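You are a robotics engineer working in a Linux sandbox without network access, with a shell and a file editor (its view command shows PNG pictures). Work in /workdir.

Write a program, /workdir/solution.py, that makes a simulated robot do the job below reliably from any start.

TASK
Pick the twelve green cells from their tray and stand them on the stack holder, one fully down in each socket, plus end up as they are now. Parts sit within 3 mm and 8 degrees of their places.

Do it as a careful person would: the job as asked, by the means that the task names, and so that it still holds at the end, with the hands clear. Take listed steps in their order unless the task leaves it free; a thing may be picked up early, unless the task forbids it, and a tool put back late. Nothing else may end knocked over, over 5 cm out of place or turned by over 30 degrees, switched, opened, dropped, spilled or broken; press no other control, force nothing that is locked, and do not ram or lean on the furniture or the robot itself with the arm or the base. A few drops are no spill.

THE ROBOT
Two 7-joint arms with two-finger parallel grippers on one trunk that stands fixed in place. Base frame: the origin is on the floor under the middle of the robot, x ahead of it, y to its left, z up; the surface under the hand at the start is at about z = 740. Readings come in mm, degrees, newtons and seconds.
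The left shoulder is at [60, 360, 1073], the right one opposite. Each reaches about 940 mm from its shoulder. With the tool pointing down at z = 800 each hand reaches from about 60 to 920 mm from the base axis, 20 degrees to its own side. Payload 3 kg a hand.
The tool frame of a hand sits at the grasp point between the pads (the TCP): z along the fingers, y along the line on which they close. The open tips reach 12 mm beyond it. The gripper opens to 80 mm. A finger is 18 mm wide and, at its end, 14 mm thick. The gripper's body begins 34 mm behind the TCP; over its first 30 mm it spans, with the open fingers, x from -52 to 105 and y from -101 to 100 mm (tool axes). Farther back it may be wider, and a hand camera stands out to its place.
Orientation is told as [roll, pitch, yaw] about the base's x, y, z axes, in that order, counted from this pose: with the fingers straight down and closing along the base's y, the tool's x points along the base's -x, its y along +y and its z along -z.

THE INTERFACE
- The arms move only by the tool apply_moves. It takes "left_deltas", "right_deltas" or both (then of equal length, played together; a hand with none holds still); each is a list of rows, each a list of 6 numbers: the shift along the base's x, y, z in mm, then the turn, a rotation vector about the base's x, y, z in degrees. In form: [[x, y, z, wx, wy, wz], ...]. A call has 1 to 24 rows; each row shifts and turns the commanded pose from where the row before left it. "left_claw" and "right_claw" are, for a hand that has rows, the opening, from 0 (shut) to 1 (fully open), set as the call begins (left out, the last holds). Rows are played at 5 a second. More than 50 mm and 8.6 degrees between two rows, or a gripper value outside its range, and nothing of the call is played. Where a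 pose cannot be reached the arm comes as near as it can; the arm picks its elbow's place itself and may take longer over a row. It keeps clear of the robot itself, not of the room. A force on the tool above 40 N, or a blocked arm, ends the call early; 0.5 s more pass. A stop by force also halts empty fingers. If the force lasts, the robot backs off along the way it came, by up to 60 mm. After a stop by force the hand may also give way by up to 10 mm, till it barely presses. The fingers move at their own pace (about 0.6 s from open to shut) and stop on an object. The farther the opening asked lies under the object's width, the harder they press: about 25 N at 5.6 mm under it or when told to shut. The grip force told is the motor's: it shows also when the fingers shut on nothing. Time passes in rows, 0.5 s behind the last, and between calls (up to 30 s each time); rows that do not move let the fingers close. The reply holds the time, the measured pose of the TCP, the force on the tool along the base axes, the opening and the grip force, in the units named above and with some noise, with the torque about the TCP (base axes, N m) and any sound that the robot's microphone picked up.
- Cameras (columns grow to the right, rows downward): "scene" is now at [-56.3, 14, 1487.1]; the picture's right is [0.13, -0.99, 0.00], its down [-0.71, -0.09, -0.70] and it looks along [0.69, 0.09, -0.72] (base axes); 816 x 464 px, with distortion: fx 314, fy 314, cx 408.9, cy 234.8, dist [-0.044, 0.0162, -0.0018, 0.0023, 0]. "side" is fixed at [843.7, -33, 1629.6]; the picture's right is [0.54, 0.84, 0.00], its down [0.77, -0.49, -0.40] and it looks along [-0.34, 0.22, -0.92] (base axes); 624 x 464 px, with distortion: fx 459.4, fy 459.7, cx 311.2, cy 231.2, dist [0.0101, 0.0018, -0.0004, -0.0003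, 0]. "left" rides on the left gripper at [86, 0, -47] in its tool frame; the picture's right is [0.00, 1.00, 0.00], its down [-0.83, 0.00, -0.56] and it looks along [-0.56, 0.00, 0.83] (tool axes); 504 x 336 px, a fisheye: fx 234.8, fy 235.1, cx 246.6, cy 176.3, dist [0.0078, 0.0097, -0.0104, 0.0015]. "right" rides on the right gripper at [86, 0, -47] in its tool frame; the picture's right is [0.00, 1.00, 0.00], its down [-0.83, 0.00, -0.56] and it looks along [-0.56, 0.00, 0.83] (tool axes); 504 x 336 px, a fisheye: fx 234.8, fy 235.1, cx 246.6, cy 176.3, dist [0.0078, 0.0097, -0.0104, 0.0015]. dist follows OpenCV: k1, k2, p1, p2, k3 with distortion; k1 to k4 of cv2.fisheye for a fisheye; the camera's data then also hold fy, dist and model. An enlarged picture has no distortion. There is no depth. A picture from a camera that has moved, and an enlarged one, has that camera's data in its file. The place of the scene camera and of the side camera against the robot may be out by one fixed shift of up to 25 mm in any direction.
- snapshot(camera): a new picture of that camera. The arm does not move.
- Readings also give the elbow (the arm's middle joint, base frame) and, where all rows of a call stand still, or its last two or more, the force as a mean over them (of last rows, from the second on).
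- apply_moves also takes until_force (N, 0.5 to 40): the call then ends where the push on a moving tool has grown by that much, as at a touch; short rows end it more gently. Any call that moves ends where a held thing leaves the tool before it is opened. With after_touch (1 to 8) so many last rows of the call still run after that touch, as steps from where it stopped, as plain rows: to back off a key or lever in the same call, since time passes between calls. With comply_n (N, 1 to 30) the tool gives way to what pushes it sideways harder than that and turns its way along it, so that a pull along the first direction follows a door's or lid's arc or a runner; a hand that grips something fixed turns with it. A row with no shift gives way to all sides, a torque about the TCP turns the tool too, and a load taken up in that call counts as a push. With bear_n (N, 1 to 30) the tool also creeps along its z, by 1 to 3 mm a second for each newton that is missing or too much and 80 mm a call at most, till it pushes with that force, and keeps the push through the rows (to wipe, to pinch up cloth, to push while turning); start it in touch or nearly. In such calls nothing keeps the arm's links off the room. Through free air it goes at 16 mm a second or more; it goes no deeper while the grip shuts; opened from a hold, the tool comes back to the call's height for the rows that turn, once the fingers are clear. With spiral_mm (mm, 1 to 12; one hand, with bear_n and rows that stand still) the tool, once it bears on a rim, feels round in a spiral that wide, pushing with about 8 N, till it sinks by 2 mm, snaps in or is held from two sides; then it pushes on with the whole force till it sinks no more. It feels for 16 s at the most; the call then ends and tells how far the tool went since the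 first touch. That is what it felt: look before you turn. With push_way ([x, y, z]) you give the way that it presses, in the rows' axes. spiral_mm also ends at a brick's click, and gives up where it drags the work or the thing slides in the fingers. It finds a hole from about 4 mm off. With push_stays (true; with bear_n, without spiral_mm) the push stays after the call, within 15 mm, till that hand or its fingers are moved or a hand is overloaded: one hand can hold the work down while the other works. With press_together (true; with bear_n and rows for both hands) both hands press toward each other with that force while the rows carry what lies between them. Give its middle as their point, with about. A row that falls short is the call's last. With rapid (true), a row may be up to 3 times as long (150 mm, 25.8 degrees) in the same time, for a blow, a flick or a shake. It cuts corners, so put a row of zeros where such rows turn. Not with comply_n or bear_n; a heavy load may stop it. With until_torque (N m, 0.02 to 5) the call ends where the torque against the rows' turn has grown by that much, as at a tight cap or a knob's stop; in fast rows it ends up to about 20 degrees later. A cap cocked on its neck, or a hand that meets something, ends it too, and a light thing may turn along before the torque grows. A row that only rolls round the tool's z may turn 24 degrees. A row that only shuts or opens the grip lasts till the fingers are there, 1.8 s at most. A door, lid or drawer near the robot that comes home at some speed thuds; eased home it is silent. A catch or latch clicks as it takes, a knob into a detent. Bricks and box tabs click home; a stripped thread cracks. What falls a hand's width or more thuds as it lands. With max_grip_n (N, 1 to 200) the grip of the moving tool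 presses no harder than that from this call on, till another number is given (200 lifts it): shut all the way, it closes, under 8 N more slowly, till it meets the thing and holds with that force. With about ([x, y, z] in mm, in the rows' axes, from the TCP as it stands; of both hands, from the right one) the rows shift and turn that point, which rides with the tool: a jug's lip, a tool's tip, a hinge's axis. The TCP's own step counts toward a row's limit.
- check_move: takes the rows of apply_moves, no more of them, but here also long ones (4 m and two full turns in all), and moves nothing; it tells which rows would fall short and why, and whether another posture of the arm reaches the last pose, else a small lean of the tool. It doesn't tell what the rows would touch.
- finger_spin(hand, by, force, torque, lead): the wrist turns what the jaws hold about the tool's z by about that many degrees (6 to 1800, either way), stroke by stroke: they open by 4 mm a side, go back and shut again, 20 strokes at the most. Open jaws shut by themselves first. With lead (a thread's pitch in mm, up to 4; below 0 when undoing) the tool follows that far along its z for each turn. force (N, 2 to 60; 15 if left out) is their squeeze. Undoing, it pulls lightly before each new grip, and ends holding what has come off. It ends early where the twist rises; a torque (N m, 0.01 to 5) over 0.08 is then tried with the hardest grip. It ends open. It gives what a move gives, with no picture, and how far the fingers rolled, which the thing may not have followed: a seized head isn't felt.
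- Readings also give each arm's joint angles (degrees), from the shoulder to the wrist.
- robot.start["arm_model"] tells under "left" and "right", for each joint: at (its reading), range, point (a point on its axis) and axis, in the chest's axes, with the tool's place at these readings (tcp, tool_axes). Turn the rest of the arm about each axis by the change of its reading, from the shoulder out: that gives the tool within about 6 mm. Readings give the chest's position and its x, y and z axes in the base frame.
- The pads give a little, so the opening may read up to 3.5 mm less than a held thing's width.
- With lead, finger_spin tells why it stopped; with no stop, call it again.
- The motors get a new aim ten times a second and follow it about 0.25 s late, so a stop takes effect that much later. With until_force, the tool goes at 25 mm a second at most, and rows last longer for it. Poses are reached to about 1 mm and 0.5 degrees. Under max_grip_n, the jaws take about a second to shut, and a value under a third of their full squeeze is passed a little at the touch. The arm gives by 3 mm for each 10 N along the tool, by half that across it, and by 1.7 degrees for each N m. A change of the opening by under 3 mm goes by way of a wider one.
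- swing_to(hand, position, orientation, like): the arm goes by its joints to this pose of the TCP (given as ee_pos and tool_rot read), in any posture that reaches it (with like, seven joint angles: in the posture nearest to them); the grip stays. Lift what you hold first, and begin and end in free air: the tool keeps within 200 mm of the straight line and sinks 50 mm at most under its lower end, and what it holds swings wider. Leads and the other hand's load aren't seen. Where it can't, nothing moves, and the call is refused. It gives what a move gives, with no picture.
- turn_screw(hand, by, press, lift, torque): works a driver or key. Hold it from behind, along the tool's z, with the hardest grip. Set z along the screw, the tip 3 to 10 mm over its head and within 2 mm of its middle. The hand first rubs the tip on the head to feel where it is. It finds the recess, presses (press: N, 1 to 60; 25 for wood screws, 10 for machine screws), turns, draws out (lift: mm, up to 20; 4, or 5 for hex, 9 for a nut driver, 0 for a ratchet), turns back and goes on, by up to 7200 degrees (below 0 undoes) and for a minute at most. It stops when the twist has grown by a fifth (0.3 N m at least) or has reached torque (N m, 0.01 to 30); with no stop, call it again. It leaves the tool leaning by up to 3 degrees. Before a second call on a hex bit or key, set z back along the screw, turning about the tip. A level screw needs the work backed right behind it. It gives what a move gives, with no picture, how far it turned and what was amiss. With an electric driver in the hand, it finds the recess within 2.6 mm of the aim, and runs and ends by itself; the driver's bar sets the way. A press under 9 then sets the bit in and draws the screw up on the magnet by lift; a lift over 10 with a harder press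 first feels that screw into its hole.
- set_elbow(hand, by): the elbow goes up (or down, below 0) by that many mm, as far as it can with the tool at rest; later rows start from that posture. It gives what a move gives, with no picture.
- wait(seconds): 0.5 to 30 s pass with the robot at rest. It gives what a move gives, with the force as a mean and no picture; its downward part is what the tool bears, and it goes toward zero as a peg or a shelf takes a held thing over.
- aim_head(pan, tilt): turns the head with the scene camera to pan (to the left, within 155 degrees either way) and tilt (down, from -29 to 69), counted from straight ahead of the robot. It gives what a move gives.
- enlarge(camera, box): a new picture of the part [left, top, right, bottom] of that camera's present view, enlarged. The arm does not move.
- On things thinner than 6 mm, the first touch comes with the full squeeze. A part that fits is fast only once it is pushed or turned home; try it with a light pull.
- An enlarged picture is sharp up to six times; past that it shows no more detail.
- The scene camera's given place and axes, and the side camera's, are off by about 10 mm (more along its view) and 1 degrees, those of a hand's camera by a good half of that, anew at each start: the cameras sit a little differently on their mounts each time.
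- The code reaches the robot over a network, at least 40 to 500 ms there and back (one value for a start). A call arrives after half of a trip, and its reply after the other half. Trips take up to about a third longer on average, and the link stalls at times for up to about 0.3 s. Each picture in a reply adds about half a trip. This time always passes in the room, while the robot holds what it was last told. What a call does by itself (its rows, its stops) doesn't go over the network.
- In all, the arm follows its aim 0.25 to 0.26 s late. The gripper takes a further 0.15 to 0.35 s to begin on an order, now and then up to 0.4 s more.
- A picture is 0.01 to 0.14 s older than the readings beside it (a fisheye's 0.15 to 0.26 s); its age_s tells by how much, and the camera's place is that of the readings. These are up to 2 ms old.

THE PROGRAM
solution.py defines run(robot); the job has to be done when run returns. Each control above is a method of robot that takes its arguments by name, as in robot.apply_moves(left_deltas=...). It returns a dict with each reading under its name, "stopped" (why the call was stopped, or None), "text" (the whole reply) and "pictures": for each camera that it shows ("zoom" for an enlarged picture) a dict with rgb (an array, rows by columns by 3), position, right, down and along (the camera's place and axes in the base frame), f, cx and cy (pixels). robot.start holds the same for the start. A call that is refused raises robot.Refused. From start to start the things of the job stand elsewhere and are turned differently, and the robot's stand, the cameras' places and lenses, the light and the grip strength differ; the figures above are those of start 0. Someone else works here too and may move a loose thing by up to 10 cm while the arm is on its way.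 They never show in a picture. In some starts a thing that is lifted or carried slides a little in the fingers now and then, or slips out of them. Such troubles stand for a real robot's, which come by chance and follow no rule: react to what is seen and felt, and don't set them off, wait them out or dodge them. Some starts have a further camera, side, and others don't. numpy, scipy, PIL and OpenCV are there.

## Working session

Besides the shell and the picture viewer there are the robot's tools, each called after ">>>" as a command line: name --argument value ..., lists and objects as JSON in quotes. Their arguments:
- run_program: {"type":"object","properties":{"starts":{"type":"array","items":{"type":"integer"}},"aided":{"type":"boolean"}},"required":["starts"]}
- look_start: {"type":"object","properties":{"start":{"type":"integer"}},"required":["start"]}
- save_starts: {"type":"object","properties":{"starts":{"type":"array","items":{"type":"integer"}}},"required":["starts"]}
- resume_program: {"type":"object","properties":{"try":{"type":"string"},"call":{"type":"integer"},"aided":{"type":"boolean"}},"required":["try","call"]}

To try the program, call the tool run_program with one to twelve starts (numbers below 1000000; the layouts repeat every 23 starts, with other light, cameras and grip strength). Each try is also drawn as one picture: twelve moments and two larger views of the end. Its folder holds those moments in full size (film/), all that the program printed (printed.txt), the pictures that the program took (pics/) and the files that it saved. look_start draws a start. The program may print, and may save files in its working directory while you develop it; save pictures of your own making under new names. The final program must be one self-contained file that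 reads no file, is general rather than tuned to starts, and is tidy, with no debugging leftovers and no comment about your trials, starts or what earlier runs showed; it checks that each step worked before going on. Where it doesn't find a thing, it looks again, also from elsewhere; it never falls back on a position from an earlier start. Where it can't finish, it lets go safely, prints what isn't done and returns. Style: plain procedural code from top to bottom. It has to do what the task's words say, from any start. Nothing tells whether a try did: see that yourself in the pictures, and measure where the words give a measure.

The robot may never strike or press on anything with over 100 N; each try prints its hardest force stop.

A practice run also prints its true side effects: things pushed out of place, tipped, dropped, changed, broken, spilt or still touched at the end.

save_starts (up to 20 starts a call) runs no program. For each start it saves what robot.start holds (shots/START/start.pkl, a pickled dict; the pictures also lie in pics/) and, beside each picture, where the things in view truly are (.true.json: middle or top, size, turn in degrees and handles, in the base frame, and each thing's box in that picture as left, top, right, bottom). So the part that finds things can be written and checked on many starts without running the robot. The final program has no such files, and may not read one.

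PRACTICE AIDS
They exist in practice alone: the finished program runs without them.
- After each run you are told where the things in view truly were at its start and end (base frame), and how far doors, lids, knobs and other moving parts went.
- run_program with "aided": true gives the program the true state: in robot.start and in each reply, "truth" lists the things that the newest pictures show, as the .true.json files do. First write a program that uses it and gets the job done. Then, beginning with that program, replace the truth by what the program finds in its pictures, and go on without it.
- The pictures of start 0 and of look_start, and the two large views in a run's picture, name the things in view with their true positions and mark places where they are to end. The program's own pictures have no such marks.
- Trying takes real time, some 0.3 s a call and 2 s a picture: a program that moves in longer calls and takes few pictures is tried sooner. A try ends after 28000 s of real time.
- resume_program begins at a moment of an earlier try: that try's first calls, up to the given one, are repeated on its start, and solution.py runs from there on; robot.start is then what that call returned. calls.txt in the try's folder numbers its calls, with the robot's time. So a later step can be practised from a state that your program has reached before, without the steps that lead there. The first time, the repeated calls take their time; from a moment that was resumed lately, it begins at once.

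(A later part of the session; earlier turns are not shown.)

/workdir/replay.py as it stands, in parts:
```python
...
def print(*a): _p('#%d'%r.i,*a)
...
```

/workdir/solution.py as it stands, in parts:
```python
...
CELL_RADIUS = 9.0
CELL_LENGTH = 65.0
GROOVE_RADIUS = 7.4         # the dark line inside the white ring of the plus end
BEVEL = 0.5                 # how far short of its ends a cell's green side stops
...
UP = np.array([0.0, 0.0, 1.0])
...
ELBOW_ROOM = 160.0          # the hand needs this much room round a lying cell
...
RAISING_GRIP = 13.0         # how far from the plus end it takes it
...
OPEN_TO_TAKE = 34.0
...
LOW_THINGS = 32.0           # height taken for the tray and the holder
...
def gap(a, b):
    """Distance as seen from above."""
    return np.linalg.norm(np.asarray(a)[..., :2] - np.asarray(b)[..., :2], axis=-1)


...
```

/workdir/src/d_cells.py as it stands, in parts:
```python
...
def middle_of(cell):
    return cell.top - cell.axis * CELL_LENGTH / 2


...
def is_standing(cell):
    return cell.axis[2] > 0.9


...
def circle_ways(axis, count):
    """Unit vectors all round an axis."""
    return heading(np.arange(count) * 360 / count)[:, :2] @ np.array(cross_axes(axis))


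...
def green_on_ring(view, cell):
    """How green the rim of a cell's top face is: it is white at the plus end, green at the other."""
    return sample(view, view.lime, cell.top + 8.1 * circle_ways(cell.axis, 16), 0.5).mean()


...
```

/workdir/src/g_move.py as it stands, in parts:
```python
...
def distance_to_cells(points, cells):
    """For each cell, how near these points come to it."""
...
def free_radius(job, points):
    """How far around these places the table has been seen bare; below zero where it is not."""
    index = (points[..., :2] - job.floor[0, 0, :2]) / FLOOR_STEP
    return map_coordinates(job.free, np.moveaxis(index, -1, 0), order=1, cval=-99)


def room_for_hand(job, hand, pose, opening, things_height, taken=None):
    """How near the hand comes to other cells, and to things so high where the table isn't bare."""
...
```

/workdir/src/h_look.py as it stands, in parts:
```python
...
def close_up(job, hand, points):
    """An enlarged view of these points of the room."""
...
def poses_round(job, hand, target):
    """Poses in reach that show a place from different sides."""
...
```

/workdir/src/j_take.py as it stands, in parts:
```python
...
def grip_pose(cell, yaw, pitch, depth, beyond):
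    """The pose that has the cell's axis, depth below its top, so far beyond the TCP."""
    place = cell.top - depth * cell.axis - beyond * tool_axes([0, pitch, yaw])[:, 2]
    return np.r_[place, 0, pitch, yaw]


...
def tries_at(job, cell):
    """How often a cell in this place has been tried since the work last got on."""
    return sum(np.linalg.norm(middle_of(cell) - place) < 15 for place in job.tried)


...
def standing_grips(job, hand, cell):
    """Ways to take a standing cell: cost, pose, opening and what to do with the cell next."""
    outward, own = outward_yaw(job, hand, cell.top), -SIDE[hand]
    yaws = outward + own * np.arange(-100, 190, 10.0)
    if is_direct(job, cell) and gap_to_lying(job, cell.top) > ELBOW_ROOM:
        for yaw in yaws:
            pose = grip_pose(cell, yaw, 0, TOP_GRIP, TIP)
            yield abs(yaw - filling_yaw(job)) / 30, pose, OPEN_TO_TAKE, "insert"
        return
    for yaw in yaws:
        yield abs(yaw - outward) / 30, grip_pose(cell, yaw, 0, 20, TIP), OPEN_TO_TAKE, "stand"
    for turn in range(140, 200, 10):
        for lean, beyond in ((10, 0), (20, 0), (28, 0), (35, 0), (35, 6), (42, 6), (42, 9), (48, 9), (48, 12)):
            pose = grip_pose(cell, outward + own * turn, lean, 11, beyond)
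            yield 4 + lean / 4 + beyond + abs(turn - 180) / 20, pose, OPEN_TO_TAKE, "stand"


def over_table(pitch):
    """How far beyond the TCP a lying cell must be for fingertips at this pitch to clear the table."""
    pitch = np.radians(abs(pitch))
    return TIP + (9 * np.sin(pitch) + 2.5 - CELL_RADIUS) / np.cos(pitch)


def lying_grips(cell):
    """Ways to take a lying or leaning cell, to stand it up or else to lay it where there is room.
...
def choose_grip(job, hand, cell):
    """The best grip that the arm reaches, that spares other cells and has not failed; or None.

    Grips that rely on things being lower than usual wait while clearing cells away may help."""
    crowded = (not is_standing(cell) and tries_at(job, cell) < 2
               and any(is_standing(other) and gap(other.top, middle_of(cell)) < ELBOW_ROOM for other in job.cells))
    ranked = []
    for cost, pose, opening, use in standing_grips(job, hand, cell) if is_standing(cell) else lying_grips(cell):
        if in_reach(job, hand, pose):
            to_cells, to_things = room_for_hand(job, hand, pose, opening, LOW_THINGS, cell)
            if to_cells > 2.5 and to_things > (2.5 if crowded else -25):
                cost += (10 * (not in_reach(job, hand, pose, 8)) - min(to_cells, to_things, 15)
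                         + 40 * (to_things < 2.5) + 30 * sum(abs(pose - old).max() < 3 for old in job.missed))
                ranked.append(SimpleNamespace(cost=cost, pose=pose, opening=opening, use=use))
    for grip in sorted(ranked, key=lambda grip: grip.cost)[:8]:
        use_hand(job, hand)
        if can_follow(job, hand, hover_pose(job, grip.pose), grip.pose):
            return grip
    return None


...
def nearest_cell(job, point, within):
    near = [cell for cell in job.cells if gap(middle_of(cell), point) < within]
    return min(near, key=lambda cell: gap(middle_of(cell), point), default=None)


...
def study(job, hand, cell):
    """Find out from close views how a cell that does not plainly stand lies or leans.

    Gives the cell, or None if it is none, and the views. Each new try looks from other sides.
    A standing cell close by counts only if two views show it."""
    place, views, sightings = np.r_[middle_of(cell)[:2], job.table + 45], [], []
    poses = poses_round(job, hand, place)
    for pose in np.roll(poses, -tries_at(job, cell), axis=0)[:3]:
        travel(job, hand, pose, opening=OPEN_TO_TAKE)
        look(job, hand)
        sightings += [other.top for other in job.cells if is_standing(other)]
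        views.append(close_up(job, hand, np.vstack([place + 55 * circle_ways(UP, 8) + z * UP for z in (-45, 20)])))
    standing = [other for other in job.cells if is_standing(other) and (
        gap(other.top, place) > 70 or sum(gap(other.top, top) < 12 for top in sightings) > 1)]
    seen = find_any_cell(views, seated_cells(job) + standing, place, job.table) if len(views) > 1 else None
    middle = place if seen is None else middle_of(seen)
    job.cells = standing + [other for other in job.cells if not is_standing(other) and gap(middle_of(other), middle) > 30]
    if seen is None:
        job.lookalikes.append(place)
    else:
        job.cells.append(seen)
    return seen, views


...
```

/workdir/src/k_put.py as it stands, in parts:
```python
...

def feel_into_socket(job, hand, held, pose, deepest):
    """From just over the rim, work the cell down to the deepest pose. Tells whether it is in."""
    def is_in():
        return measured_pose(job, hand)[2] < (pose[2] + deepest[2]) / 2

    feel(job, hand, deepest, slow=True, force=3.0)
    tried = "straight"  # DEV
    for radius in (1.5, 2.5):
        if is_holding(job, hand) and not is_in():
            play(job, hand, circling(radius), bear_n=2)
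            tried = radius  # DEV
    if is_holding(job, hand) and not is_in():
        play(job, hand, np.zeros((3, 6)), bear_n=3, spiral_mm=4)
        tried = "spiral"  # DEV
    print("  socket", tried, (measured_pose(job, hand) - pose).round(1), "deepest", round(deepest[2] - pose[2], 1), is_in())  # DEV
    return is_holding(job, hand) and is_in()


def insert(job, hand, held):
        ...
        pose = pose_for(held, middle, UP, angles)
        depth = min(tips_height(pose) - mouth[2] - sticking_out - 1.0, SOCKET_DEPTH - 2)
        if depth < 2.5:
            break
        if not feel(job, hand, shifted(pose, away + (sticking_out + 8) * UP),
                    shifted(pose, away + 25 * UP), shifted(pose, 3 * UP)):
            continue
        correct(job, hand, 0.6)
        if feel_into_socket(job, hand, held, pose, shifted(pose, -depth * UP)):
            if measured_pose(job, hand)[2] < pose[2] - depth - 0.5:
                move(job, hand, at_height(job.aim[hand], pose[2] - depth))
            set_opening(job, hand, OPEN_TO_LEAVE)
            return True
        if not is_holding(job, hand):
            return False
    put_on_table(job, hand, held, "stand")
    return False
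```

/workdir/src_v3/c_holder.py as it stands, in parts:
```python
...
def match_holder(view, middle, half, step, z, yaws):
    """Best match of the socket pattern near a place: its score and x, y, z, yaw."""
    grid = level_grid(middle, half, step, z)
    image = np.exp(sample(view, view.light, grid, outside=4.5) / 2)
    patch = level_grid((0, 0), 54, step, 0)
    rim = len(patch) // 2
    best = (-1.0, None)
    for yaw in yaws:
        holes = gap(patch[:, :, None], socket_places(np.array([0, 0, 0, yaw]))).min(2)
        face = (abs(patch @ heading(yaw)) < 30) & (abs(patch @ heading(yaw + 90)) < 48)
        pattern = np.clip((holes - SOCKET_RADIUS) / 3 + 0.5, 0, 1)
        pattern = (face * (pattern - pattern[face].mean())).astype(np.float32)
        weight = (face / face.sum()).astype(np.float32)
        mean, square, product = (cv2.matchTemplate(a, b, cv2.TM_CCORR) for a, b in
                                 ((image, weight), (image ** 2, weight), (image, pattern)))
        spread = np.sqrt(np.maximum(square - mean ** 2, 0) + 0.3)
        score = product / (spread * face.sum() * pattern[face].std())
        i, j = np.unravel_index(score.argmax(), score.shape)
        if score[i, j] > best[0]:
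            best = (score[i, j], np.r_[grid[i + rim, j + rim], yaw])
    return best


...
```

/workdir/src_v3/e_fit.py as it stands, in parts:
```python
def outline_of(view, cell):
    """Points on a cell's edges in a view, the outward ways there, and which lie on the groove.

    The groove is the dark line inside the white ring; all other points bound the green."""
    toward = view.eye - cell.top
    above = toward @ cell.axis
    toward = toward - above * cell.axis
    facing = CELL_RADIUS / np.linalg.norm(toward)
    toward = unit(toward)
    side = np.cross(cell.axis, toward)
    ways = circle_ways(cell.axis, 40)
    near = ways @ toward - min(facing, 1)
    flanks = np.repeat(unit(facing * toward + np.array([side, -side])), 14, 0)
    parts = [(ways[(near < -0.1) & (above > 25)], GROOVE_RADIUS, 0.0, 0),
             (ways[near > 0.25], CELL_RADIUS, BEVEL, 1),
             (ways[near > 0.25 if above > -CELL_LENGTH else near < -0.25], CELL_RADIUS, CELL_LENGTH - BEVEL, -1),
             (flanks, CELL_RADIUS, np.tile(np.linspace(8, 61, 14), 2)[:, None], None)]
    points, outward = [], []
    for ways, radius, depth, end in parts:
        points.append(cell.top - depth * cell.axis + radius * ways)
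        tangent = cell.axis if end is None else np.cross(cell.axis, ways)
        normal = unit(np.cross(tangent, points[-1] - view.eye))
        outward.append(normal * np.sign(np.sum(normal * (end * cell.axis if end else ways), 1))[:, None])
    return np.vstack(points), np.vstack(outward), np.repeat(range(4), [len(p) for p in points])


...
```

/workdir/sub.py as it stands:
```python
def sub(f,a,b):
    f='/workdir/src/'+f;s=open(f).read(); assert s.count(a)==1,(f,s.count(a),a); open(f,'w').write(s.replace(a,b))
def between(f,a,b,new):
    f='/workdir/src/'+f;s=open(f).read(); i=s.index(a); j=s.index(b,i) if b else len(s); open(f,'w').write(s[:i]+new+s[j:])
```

```bash
cd /workdir && cat rep.py devwrap.py load.py; ls runs | wc -l; ls runs/022_start93; cat src/e_fit.py | head -5
```

```text
"""short report of runs: python3 rep.py 012 [all]"""
import sys,glob,re,pickle,numpy as np
for d in sorted(glob.glob('/workdir/runs/%s_*'%sys.argv[1]),key=lambda d:int(d.split('start')[1])):
    L=open(d+'/dev.txt').read().split('\n');out=[];k={}
    for l in L:
        w=l.split()
        if len(w)<2: continue
        if w[1]=='socket':
            k[w[2]]=k.get(w[2],0)+1
            if w[-1]=='True' and w[2]!='spiral': continue
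        if w[1]=='calibrated' and float(l.split(']')[2].split()[0])>.85 or w[1] in ('spot','Done.'): continue
        if w[1]=='seated':
            k['t']=w[-1];k['n']=k.get('n',0)+1
            if int(w[2])==k['n']:continue
            k['n']=int(w[2])
        n=[float(x) for x in re.findall(r'-?\d+\.\d*',l)]
        if w[1]=='take' and n[6]>.65 and max(map(abs,n[3:6]))<2.5 and w[3]!='lay' and n[8]>=0: continue
        if w[1]=='held' and n[-1]>.7 and max(map(abs,n[3:9]))<2.4: continue
        if w[1]=='put' and abs(n[-1])<2 and w[2]=='stand' and n[4]<50: k['put']=k.get('put',0)+1;continue
        if w[1]=='cells' and w[2]=='12' and w[4]=='0':continue
        if w[1]=='polarity' and abs(n[0]-n[1])>.2:continue
        out.append(re.sub(r'\s+',' ',l).replace('the commanded pose is now the measured one','').replace('stopped in row','row')[:150])
    print('==',d.split('/')[-1],k);print('\n'.join(out[:int(sys.argv[2]) if len(sys.argv)>2 else 16]))


# ===== development only =====
import pickle, traceback, time as _time
np.set_printoptions(suppress=True, linewidth=200)
class _Log:
    def __init__(s, robot):
        s._r = robot; s.start = robot.start; s.Refused = robot.Refused; s.log = [("start", {}, s._strip(robot.start))]
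    def _strip(s, o):
        o = dict(o)
        if o.get("pictures"):
            o["pictures"] = {k: {**p, "rgb": cv2.imencode(".png", np.asarray(p["rgb"]), [cv2.IMWRITE_PNG_COMPRESSION, 1])[1]} for k, p in o["pictures"].items()}
        return o
    def __getattr__(s, name):
        f = getattr(s._r, name)
        def call(**kw):
            o = f(**kw); s.log.append((name, kw, s._strip(o)))
            if o.get("stopped") and "as much as was asked" not in o["stopped"]: print("   [call %d %s stopped: %s]" % (len(s.log) - 1, name, o["stopped"][:150]))
            if "sound" in o.get("text", "") or "microphone" in o.get("text", ""): print("   [call %d %s]" % (len(s.log) - 1, [l for l in o["text"].split("\n") if "sound" in l or "microphone" in l]))
            return o
        return call
_run = run
_jobs = []
_new_job = new_job
def new_job(robot):
    _jobs.append(_new_job(robot)); return _jobs[-1]
def run(robot):
    import builtins, io
    r = _Log(robot); out = open("dev.txt", "w"); t0 = _time.time()
    global print
    print = lambda *a: (builtins.print("#%d" % (len(r.log) - 1), *a, file=out), out.flush())
    try:
        (globals().get("experiment") or _run)(r)
    except Exception:
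        print(traceback.format_exc()); builtins.print(traceback.format_exc())
    finally:
        pickle.dump((_jobs[-1].mount, _jobs[-1].holder, _jobs[-1].bare), open("job.pkl", "wb"))
        pickle.dump(r.log, open("log.pkl", "wb"))
        builtins.print("calls", len(r.log), "real s", round(_time.time() - t0), "cpu", round(_time.process_time()))
import glob,pickle,json,numpy as np
np.set_printoptions(suppress=True,precision=2,linewidth=170)
exec(''.join(open(f).read() for f in sorted(glob.glob('/workdir/src/[a-y]_*.py'))))
def start_view(st,h):
    c=st['pictures'][h];v=make_view(c,st[h+'_ee_pos'],st[h+'_tool_rot'])
    m=(v.axes.T@(c['position']-v.tcp),v.axes.T@np.array([c['right'],c['down'],c['along']]).T)
    return place_camera(v,m),m
def truth(s):
    th={}
    for f in glob.glob(f'/workdir/shots/{s}/pics/*.true.json'):
        for t in json.load(open(f))['things']: th[(t['name'],tuple(t['centre']))]=t
    return list(th.values())
def overlay(rgb,v,cells,col=(255,0,0),k=1):
    im=cv2.resize(np.ascontiguousarray(rgb),None,fx=k,fy=k,interpolation=cv2.INTER_CUBIC) if k!=1 else rgb.copy()
    for c in cells:
        for u in project(v,outline_of(v,c)[0]):
            if abs(u).max()<3000: cv2.circle(im,tuple(((u+.5)*k-.5).round().astype(int).tolist()),1,col,-1)
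    return im
import re,os
def load_log(d):
    log=pickle.load(open(d+'/log.pkl','rb'))
    for n,k,o in log:
        for p in (o.get('pictures') or {}).values(): p['png']=p.pop('rgb')
    return log
def pic(p):
    return {**p,'rgb':cv2.imdecode(p['png'],cv2.IMREAD_COLOR)}
class Replay:
    "feeds the logged replies to the program"
    class Refused(Exception):pass
    def __init__(s,log): s.log=log;s.i=0;s.start=s.dec(log[0][2])
    def dec(s,o):
        o=dict(o)
        if o.get('pictures'):o['pictures']={k:pic(p) for k,p in o['pictures'].items()}
        return o
    def __getattr__(s,name):
        def f(**kw):
            s.i+=1
            if s.i>=len(s.log) or s.log[s.i][0]!=name: raise StopIteration((s.i,name))
            return s.dec(s.log[s.i][2])
        return f
def run_setup(d):
    "mounts and holder of a run"
    f=d+'/job.pkl'
    if os.path.exists(f): return pickle.load(open(f,'rb'))[:2]
def views_of(d,kinds=('snapshot',),log=None):
    log=log or load_log(d);mount,H=run_setup(d);st=log[0][2]
    for i,(n,k,o) in enumerate(log):
        if 'left_ee_pos' in o: st=o
        if n in kinds:
            h=k['camera'];p=pic(list(o['pictures'].values())[0])
            v=place_camera(make_view(p,st[h+'_ee_pos'],st[h+'_tool_rot']),mount[h]);v.rgb=p['rgb'];v.i=i;v.truth=o.get('truth');v.width=st[h+'_width'];v.H=H
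            yield v
def crop(v,P,r=30,k=3,img=None):
    u=project(v,np.asarray(P,float)).round().astype(int);img=v.rgb if img is None else img
    im=np.pad(img,((r,r),(r,r),(0,0)))[max(u[1],0):max(u[1],0)+2*r,max(u[0],0):max(u[0],0)+2*r]
    im=cv2.resize(im,None,fx=k,fy=k,interpolation=cv2.INTER_CUBIC);cv2.circle(im,(r*k+1,r*k+1),2,(255,0,0),-1);return im
def entries(runs,kind='snapshot',only=None):
    for r in runs:
        for e in pickle.load(open('/workdir/sets/%s.pkl'%r,'rb')):
            if e['n']==kind and (only is None or only(e)): yield e
def view_of(e):
    p=pic(e['p']);v=place_camera(make_view(p,e['pos'],e['rot']),e['mount']);v.rgb=p['rgb'];v.e=e
    return v
def true_cells(e):
    out=[]
    for t in e['truth']:
        c=np.array(t['centre'])
        if t['tilt']<5: out.append(make_cell(c+[0,0,32.7]))
        elif t['tilt']>175: out.append(make_cell(c-[0,0,32.5],-UP))
        else: out.append(make_cell(c+32.5*heading(t['yaw']+90),heading(t['yaw']+90)))
    return out
def occluded(v,c,cells):
    "top hidden by another cell"
    o=[k for k in cells if k is not c and np.linalg.norm(k.top-v.eye)<np.linalg.norm(c.top-v.eye) and k.top[2]>c.top[2]+8]
    return bool(o) and sample(v,outline_mask(v,o,2),c.top+9*circle_ways(UP,8),0).max()>.5
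120
calls.txt
dev.txt
film
film.png
job.pkl
log.pkl
pics
printed.txt
solution.py


def outline_of(view, cell):
    """Points on a cell's edges in a view, the outward ways there, and which lie on the groove.
```

```bash
cd /workdir && cat > holdermove.py <<'EOF'
import glob,pickle,numpy as np
names=set()
for d in sorted(glob.glob('/workdir/runs/02[012]_*')):
    try: log=pickle.load(open(d+'/log.pkl','rb'))
    except Exception as e: print(d,e);continue
    P={}
    for i,(n,k,o) in enumerate(log):
        for t in o.get('truth') or []:
            if 'cell' not in t['name']:
                c=t.get('centre') or t.get('top')
                P.setdefault(t['name'],[]).append(list(c)+[t.get('yaw',0)])
    print(d.split('/')[-1],{k:np.ptp(np.array(v),axis=0).round(0).tolist() for k,v in P.items() if np.ptp(np.array(v),axis=0).max()>1} , list(P))
EOF
python3 holdermove.py 2>&1 | cut -c1-260
```

```text
020_start66 {'suction cup': [0.0, 122.0, 60.0, 0.0]} ['suction cup', 'retaining plate', 'torn suction cup']
020_start69 {'suction cup': [0.0, 218.0, 60.0, 0.0]} ['suction cup', 'retaining plate', 'torn suction cup', 'scrap tray']
020_start70 {'suction cup': [0.0, 218.0, 60.0, 0.0]} ['suction cup', 'retaining plate', 'torn suction cup']
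020_start71 {'suction cup': [0.0, 218.0, 60.0, 0.0]} ['suction cup', 'retaining plate', 'torn suction cup', 'scrap tray']
020_start72 {'suction cup': [0.0, 122.0, 60.0, 0.0]} ['suction cup', 'retaining plate']
020_start73 {'suction cup': [0.0, 218.0, 60.0, 0.0]} ['suction cup', 'retaining plate', 'torn suction cup']
020_start74 {'suction cup': [0.0, 218.0, 60.0, 0.0]} ['suction cup', 'retaining plate', 'torn suction cup']
020_start75 {'suction cup': [0.0, 122.0, 60.0, 0.0]} ['suction cup', 'retaining plate', 'torn suction cup']
020_start77 {'suction cup': [0.0, 218.0, 60.0, 0.0]} ['suction cup', 'retaining plate', 'torn suction cup']
020_start78 {'suction cup': [0.0, 122.0, 60.0, 0.0]} ['suction cup', 'retaining plate', 'torn suction cup']
020_start79 {'suction cup': [0.0, 218.0, 60.0, 0.0]} ['suction cup', 'retaining plate', 'torn suction cup']
020_start80 {'suction cup': [0.0, 122.0, 60.0, 0.0]} ['suction cup', 'retaining plate', 'torn suction cup']
021_start72 {'suction cup': [0.0, 122.0, 60.0, 0.0]} ['suction cup', 'retaining plate', 'torn suction cup']
021_start81 {'suction cup': [0.0, 218.0, 60.0, 0.0]} ['suction cup', 'torn suction cup', 'retaining plate']
021_start82 {'suction cup': [0.0, 122.0, 60.0, 0.0]} ['suction cup', 'retaining plate', 'torn suction cup']
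021_start83 {'suction cup': [0.0, 218.0, 60.0, 0.0]} ['suction cup', 'retaining plate', 'torn suction cup']
021_start84 {'suction cup': [0.0, 122.0, 60.0, 0.0]} ['suction cup', 'retaining plate', 'torn suction cup']
021_start86 {'suction cup': [0.0, 218.0, 60.0, 0.0]} ['suction cup', 'retaining plate', 'torn suction cup']
021_start87 {'suction cup': [0.0, 218.0, 60.0, 0.0]} ['suction cup', 'retaining plate', 'torn suction cup']
021_start88 {'suction cup': [0.0, 218.0, 60.0, 0.0]} ['suction cup', 'retaining plate', 'torn suction cup']
021_start89 {'suction cup': [0.0, 122.0, 60.0, 0.0]} ['suction cup', 'retaining plate', 'torn suction cup']
021_start90 {'suction cup': [0.0, 122.0, 60.0, 0.0]} ['suction cup', 'retaining plate', 'torn suction cup']
021_start91 {'suction cup': [0.0, 122.0, 60.0, 0.0]} ['suction cup', 'retaining plate', 'torn suction cup']
021_start92 {'suction cup': [0.0, 218.0, 60.0, 0.0]} ['suction cup', 'retaining plate', 'torn suction cup', 'scrap tray']
022_start100 {'suction cup': [0.0, 218.0, 60.0, 0.0]} ['suction cup', 'retaining plate', 'torn suction cup']
022_start101 {'suction cup': [0.0, 122.0, 60.0, 0.0]} ['suction cup', 'retaining plate', 'torn suction cup']
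022_start102 {'suction cup': [0.0, 218.0, 60.0, 0.0]} ['suction cup', 'retaining plate', 'torn suction cup']
022_start103 {'suction cup': [0.0, 122.0, 60.0, 0.0]} ['suction cup', 'retaining plate', 'torn suction cup']
022_start104 {'suction cup': [0.0, 218.0, 60.0, 0.0]} ['suction cup', 'retaining plate', 'torn suction cup']
022_start93 {'suction cup': [0.0, 122.0, 60.0, 0.0]} ['suction cup', 'retaining plate', 'torn suction cup']
022_start94 {'suction cup': [0.0, 218.0, 60.0, 0.0]} ['suction cup', 'retaining plate', 'torn suction cup']
022_start95 {'suction cup': [0.0, 122.0, 60.0, 0.0]} ['suction cup', 'retaining plate', 'torn suction cup']
022_start96 {'suction cup': [0.0, 218.0, 60.0, 0.0]} ['suction cup', 'retaining plate', 'torn suction cup']
022_start97 {'suction cup': [0.0, 218.0, 60.0, 0.0]} ['suction cup', 'retaining plate', 'torn suction cup']
022_start98 {'suction cup': [0.0, 122.0, 60.0, 0.0]} ['suction cup', 'retaining plate', 'torn suction cup']
022_start99 {'suction cup': [0.0, 122.0, 60.0, 0.0]} ['suction cup', 'retaining plate', 'torn suction cup']
```

View /workdir/runs/022_start104/film.png

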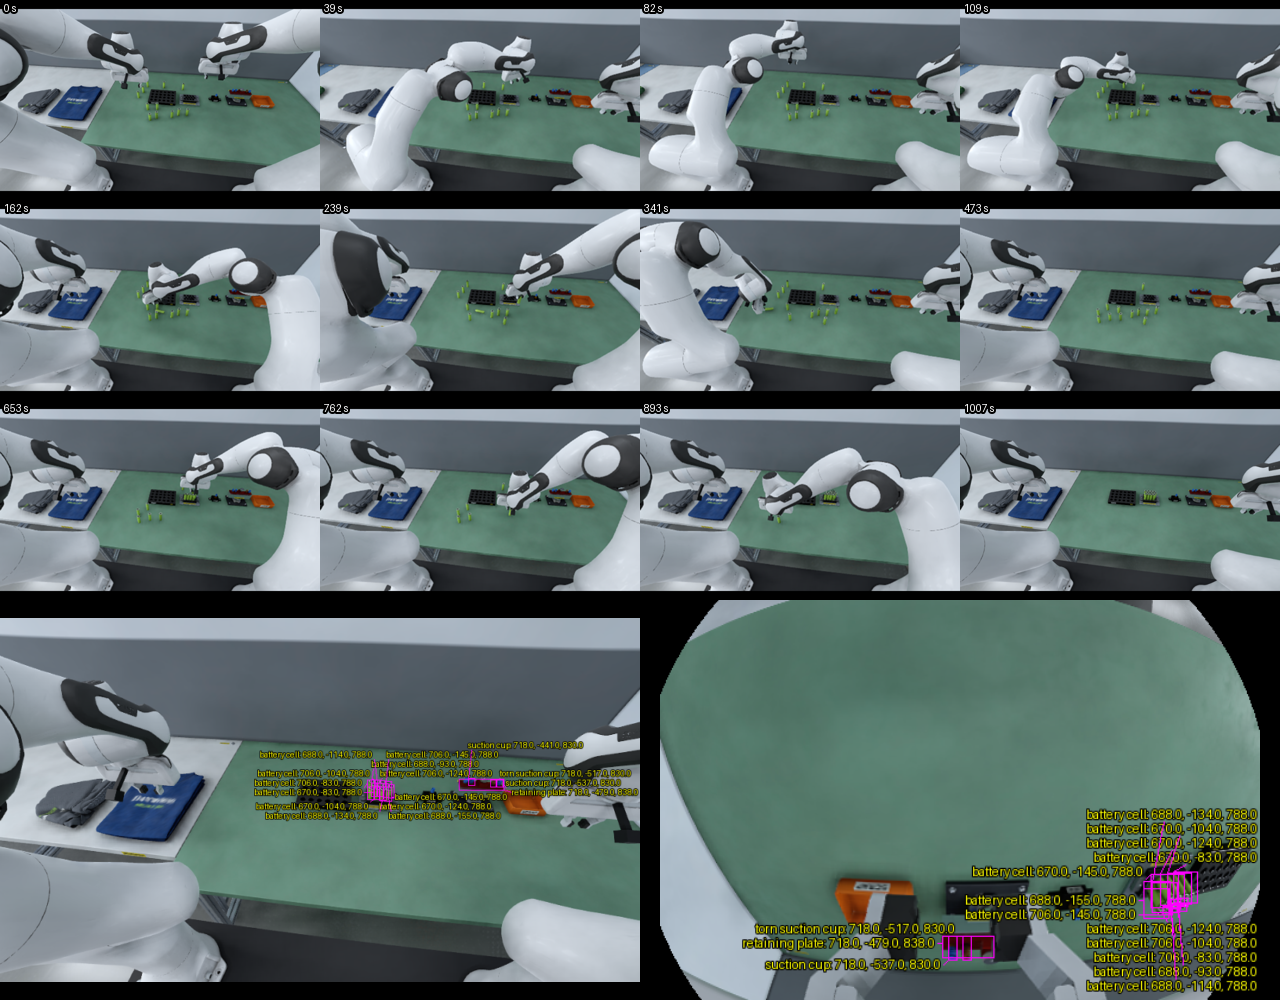

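```bash
cd /workdir && python3 - <<'EOF'
from sub import *
sub('c_holder.py','''        mean, square, product = (cv2.matchTemplate(a, b, cv2.TM_CCORR) for a, b in
                                 ((image, weight), (image ** 2, weight), (image, pattern)))''',
'''        mean, square, overlap = (cv2.matchTemplate(a, b, cv2.TM_CCORR) for a, b in
                                 ((image, weight), (image ** 2, weight), (image, pattern)))''')
sub('c_holder.py','score = product / (spread','score = overlap / (spread')
EOF
for f in src/*.py; do grep -v '# DEV' $f | awk -v f=$f 'length>110{print f": "$0}'; done
```

```text
src/d_cells.py:     return np.clip(body - band, -0.4, 0.4) + max(sight @ cell.axis - 0.15, 0) * (1 - 2 * green_on_ring(view, cell))
src/e_fit.py:              (ways[near > 0.25 if above > -CELL_LENGTH else near < -0.25], CELL_RADIUS, CELL_LENGTH - BEVEL, -1),
src/e_fit.py:     probes = np.array([(along, across, front, weight) for along in np.linspace(-30, 30, 7) for across, front, weight
src/g_move.py:     return distance_to_cells(points, others).min(initial=99), to_things if heights.min(initial=99) > 0 else -99
src/h_look.py:     for height, yaw, y, xs in ((300, 0, -520, near), (230, 0, -180, far), (230, 0, 180, far), (300, 0, 420, near),
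src/h_look.py:                                (300, 0, -520, far), (300, 0, 520, far), (200, -80, 100, far), (200, -80, -100, far)):
src/j_take.py:         for lean, beyond in ((10, 0), (20, 0), (28, 0), (35, 0), (35, 6), (42, 6), (42, 9), (48, 9), (48, 12)):
src/j_take.py:             yield abs(pitch) / 5, grip_pose(cell, yaw, pitch, RAISING_GRIP, over_table(pitch)), OPEN_TO_TAKE, "stand"
src/j_take.py:                and any(is_standing(other) and gap(other.top, middle_of(cell)) < ELBOW_ROOM for other in job.cells))
src/j_take.py:     for cost, pose, opening, use in standing_grips(job, hand, cell) if is_standing(cell) else lying_grips(cell):
src/j_take.py:         views.append(close_up(job, hand, np.vstack([place + 55 * circle_ways(UP, 8) + z * UP for z in (-45, 20)])))
src/j_take.py:     job.cells = standing + [other for other in job.cells if not is_standing(other) and gap(middle_of(other), middle) > 30]
src/k_put.py:         if (min(room_for_hand(job, hand, pose, opening, LOW_THINGS)) < 8 or free_radius(job, middle[None]) < 20
```

```bash
cd /workdir && python3 - <<'EOF'
from sub import *
sub('d_cells.py','''    return np.clip(body - band, -0.4, 0.4) + max(sight @ cell.axis - 0.15, 0) * (1 - 2 * green_on_ring(view, cell))''',
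'''    facing = max(sight @ cell.axis - 0.15, 0)
    return np.clip(body - band, -0.4, 0.4) + facing * (1 - 2 * green_on_ring(view, cell))''')
sub('e_fit.py','''    parts = [(ways[(near < -0.1) & (above > 25)], GROOVE_RADIUS, 0.0, 0),
             (ways[near > 0.25], CELL_RADIUS, BEVEL, 1),
             (ways[near > 0.25 if above > -CELL_LENGTH else near < -0.25], CELL_RADIUS, CELL_LENGTH - BEVEL, -1),''',
'''    foot = near > 0.25 if above > -CELL_LENGTH else near < -0.25
    parts = [(ways[(near < -0.1) & (above > 25)], GROOVE_RADIUS, 0.0, 0),
             (ways[near > 0.25], CELL_RADIUS, BEVEL, 1),
             (ways[foot], CELL_RADIUS, CELL_LENGTH - BEVEL, -1),''')
sub('e_fit.py','''    probes = np.array([(along, across, front, weight) for along in np.linspace(-30, 30, 7) for across, front, weight
                       in ((0, 9, 1), (-6.5, 6, 1), (6.5, 6, 1), (-12, 0, -0.7), (12, 0, -0.7))]
''','''    section = ((0, 9, 1), (-6.5, 6, 1), (6.5, 6, 1), (-12, 0, -0.7), (12, 0, -0.7))
    probes = np.array([(along, across, front, weight)
                       for along in np.linspace(-30, 30, 7) for across, front, weight in section]
''')
sub('g_move.py','''    return distance_to_cells(points, others).min(initial=99), to_things if heights.min(initial=99) > 0 else -99''',
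'''    to_cells = distance_to_cells(points, others).min(initial=99)
    return to_cells, (to_things if heights.min(initial=99) > 0 else -99)''')
sub('h_look.py','''    for height, yaw, y, xs in ((300, 0, -520, near), (230, 0, -180, far), (230, 0, 180, far), (300, 0, 420, near),
                               (200, 80, 260, far), (200, 80, 0, far), (200, 80, -260, far),
                               (300, 0, -520, far), (300, 0, 520, far), (200, -80, 100, far), (200, -80, -100, far)):
''','''    lanes = ((300, 0, -520, near), (230, 0, -180, far), (230, 0, 180, far), (300, 0, 420, near),
             (200, 80, 260, far), (200, 80, 0, far), (200, 80, -260, far),
             (300, 0, -520, far), (300, 0, 520, far), (200, -80, 100, far), (200, -80, -100, far))
    for height, yaw, y, xs in lanes:
''')
sub('j_take.py','''    for turn in range(140, 200, 10):
        for lean, beyond in ((10, 0), (20, 0), (28, 0), (35, 0), (35, 6), (42, 6), (42, 9), (48, 9), (48, 12)):
            pose = grip_pose(cell, outward + own * turn, lean, 11, beyond)
            yield 4 + lean / 4 + beyond + abs(turn - 180) / 20, pose, OPEN_TO_TAKE, "stand"
''','''    leans = ((10, 0), (20, 0), (28, 0), (35, 0), (35, 6), (42, 6), (42, 9), (48, 9), (48, 12))
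    for turn, (lean, beyond) in product(range(140, 200, 10), leans):
        pose = grip_pose(cell, outward + own * turn, lean, 11, beyond)
        yield 4 + lean / 4 + beyond + abs(turn - 180) / 20, pose, OPEN_TO_TAKE, "stand"
''')
sub('j_take.py','''            yield abs(pitch) / 5, grip_pose(cell, yaw, pitch, RAISING_GRIP, over_table(pitch)), OPEN_TO_TAKE, "stand"
''','''            pose = grip_pose(cell, yaw, pitch, RAISING_GRIP, over_table(pitch))
            yield abs(pitch) / 5, pose, OPEN_TO_TAKE, "stand"
''')
sub('j_take.py','''    crowded = (not is_standing(cell) and tries_at(job, cell) < 2
               and any(is_standing(other) and gap(other.top, middle_of(cell)) < ELBOW_ROOM for other in job.cells))
    ranked = []
    for cost, pose, opening, use in standing_grips(job, hand, cell) if is_standing(cell) else lying_grips(cell):
''','''    crowded = not is_standing(cell) and tries_at(job, cell) < 2 and any(
        is_standing(other) and gap(other.top, middle_of(cell)) < ELBOW_ROOM for other in job.cells)
    grips = standing_grips(job, hand, cell) if is_standing(cell) else lying_grips(cell)
    ranked = []
    for cost, pose, opening, use in grips:
''')
sub('j_take.py','''    poses = poses_round(job, hand, place)
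    for pose in np.roll(poses, -tries_at(job, cell), axis=0)[:3]:''','''    region = np.vstack([place + 55 * circle_ways(UP, 8) + z * UP for z in (-45, 20)])
    for pose in np.roll(poses_round(job, hand, place), -tries_at(job, cell), axis=0)[:3]:''')
sub('j_take.py','''        views.append(close_up(job, hand, np.vstack([place + 55 * circle_ways(UP, 8) + z * UP for z in (-45, 20)])))''',
'''        views.append(close_up(job, hand, region))''')
sub('j_take.py','''    job.cells = standing + [other for other in job.cells if not is_standing(other) and gap(middle_of(other), middle) > 30]''',
'''    job.cells = standing + [other for other in job.cells
                            if not is_standing(other) and gap(middle_of(other), middle) > 30]''')
sub('k_put.py','''        if (min(room_for_hand(job, hand, pose, opening, LOW_THINGS)) < 8 or free_radius(job, middle[None]) < 20
                or nearest_cell(job, middle, 34) is not None):''','''        if (min(room_for_hand(job, hand, pose, opening, LOW_THINGS)) < 8
                or free_radius(job, middle[None]) < 20 or nearest_cell(job, middle, 34) is not None):''')
sub('e_fit.py','''    """Points on a cell's edges in a view, the outward ways there, and which lie on the groove.

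    The groove is the dark line inside the white ring; all other points bound the green."""''' if False else 'def outline_of(view, cell):','def outline_of(view, cell):')
EOF
cat > lint.py <<'EOF'
import ast,sys,builtins,symtable
src=open(sys.argv[1]).read();tree=ast.parse(src)
top=symtable.symtable(src,'x','exec')
defined={s.get_name() for s in top.get_symbols() if s.is_assigned() or s.is_imported()}
loads={n.id for n in ast.walk(tree) if isinstance(n,ast.Name) and isinstance(n.ctx,ast.Load)}
print('unused globals',defined-loads)
def walk(t):
    for s in t.get_symbols():
        if s.is_global() and s.is_referenced() and s.get_name() not in defined and not hasattr(builtins,s.get_name()): print('undefined',t.get_name(),s.get_name())
        if t is not top and s.is_local() and s.get_name() in defined: print('shadow',t.get_name(),s.get_name())
    for c in t.get_children(): walk(c)
walk(top)
for f in ast.walk(tree):
    if isinstance(f,ast.FunctionDef):
        st={n.id for n in ast.walk(f) if isinstance(n,ast.Name) and isinstance(n.ctx,ast.Store)}|{a.arg for a in f.args.args}
        ld={n.id for n in ast.walk(f) if isinstance(n,ast.Name) and isinstance(n.ctx,ast.Load)}
        if st-ld-{'_'}: print('unused local',f.name,st-ld-{'_'})
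print('longest line',max(map(len,src.split('\n'))),'lines',src.count('\n'))
EOF
cat > final.sh <<'EOF'
#!/bin/bash
cd /workdir; cat src/[a-y]_*.py | grep -v '# DEV' > solution.py; python3 lint.py solution.py; grep -n -i -E "open\(|truth|pickle|DEV|start [0-9]" solution.py
EOF
chmod +x final.sh; ./final.sh; grep -n '#' solution.py | cut -c1-130
```

```text
unused globals {'run'}
shadow search_green place
shadow find_any_cell place
shadow genexpr place
shadow grip_pose place
shadow genexpr place
shadow study place
shadow handle place
unused local feel_into_socket {'held'}
longest line 110 lines 1336
22:# The parts.
25:GROOVE_RADIUS = 7.4         # the dark line inside the white ring of the plus end
26:BEVEL = 0.5                 # how far short of its ends a cell's green side stops
34:# The robot.
38:TIP = 12.3                  # from the TCP to the fingertips
43:# The work.
44:CARRY_HEIGHT = 165.0        # of the TCP over the table
45:TOP_GRIP = 8.0              # how much of a cell the fingers cover to insert it
46:ELBOW_ROOM = 160.0          # the hand needs this much room round a lying cell
47:RAISING_PITCH = -17.0       # of the hand as it takes a lying cell to stand it up
48:RAISING_GRIP = 13.0         # how far from the plus end it takes it
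49:TRIES = 4                   # at one cell in one place
52:LOW_THINGS = 32.0           # height taken for the tray and the holder
53:TALL_THINGS = 130.0         # and for anything else on the table
54:FLOOR_STEP = 5.0            # of the map of the bare table
57:# ---------------------------------------------------------------- geometry
87:# ---------------------------------------------------------------- pictures
179:# ---------------------------------------------------------------- seeing the holder
244:# ---------------------------------------------------------------- seeing the cells
472:# ---------------------------------------------------------------- moving
600:# ---------------------------------------------------------------- reach and room
681:# ---------------------------------------------------------------- looking about
834:# ---------------------------------------------------------------- taking a cell
1058:# ---------------------------------------------------------------- putting a cell down
1242:# ---------------------------------------------------------------- the job
```

```bash
cd /workdir && python3 - <<'EOF'
from sub import *
sub('k_put.py','def feel_into_socket(job, hand, held, pose, deepest):','def feel_into_socket(job, hand, pose, deepest):')
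sub('k_put.py','if feel_into_socket(job, hand, held, pose, shifted','if feel_into_socket(job, hand, pose, shifted')
EOF
./final.sh; cat > replaycheck.py <<'EOF'
import sys,pickle,numpy as np,cv2
ns={};exec(open('/workdir/solution.py').read(),ns)
d=sys.argv[1]
log=pickle.load(open(d+'/log.pkl','rb'))
class R:
    class Refused(Exception):pass
    def __init__(s): s.i=0;s.start=s.dec(log[0][2]);s.worst=0
    def dec(s,o):
        o={k:v for k,v in o.items() if k!='truth'}
        if o.get('pictures'):o['pictures']={k:{**p,'rgb':cv2.imdecode(p['rgb'],cv2.IMREAD_COLOR)} for k,p in o['pictures'].items()}
        return o
    def __getattr__(s,name):
        def f(**kw):
            s.i+=1;n,k,o=log[s.i]
            assert n==name and set(k)==set(kw),(s.i,n,name)
            for a in k:
                if not isinstance(k[a],str): s.worst=max(s.worst,np.abs(np.array(k[a],float)-np.array(kw[a],float)).max())
            return s.dec(o)
        return f
r=R();ns['run'](r);print(d,'calls',r.i,'of',len(log)-1,'worst diff',r.worst)
EOF
for s in 104 100 97 103; do python3 replaycheck.py runs/022_start$s 2>&1 | tail -3 & done; wait
```

```text
unused globals {'run'}
shadow search_green place
shadow find_any_cell place
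shadow genexpr place
shadow grip_pose place
shadow genexpr place
shadow study place
shadow handle place
longest line 110 lines 1336
Done.
runs/022_start97 calls 451 of 451 worst diff 0
Done.
runs/022_start100 calls 431 of 431 worst diff 0
Done.
runs/022_start103 calls 495 of 495 worst diff 0
Done.
runs/022_start104 calls 538 of 538 worst diff 0
```

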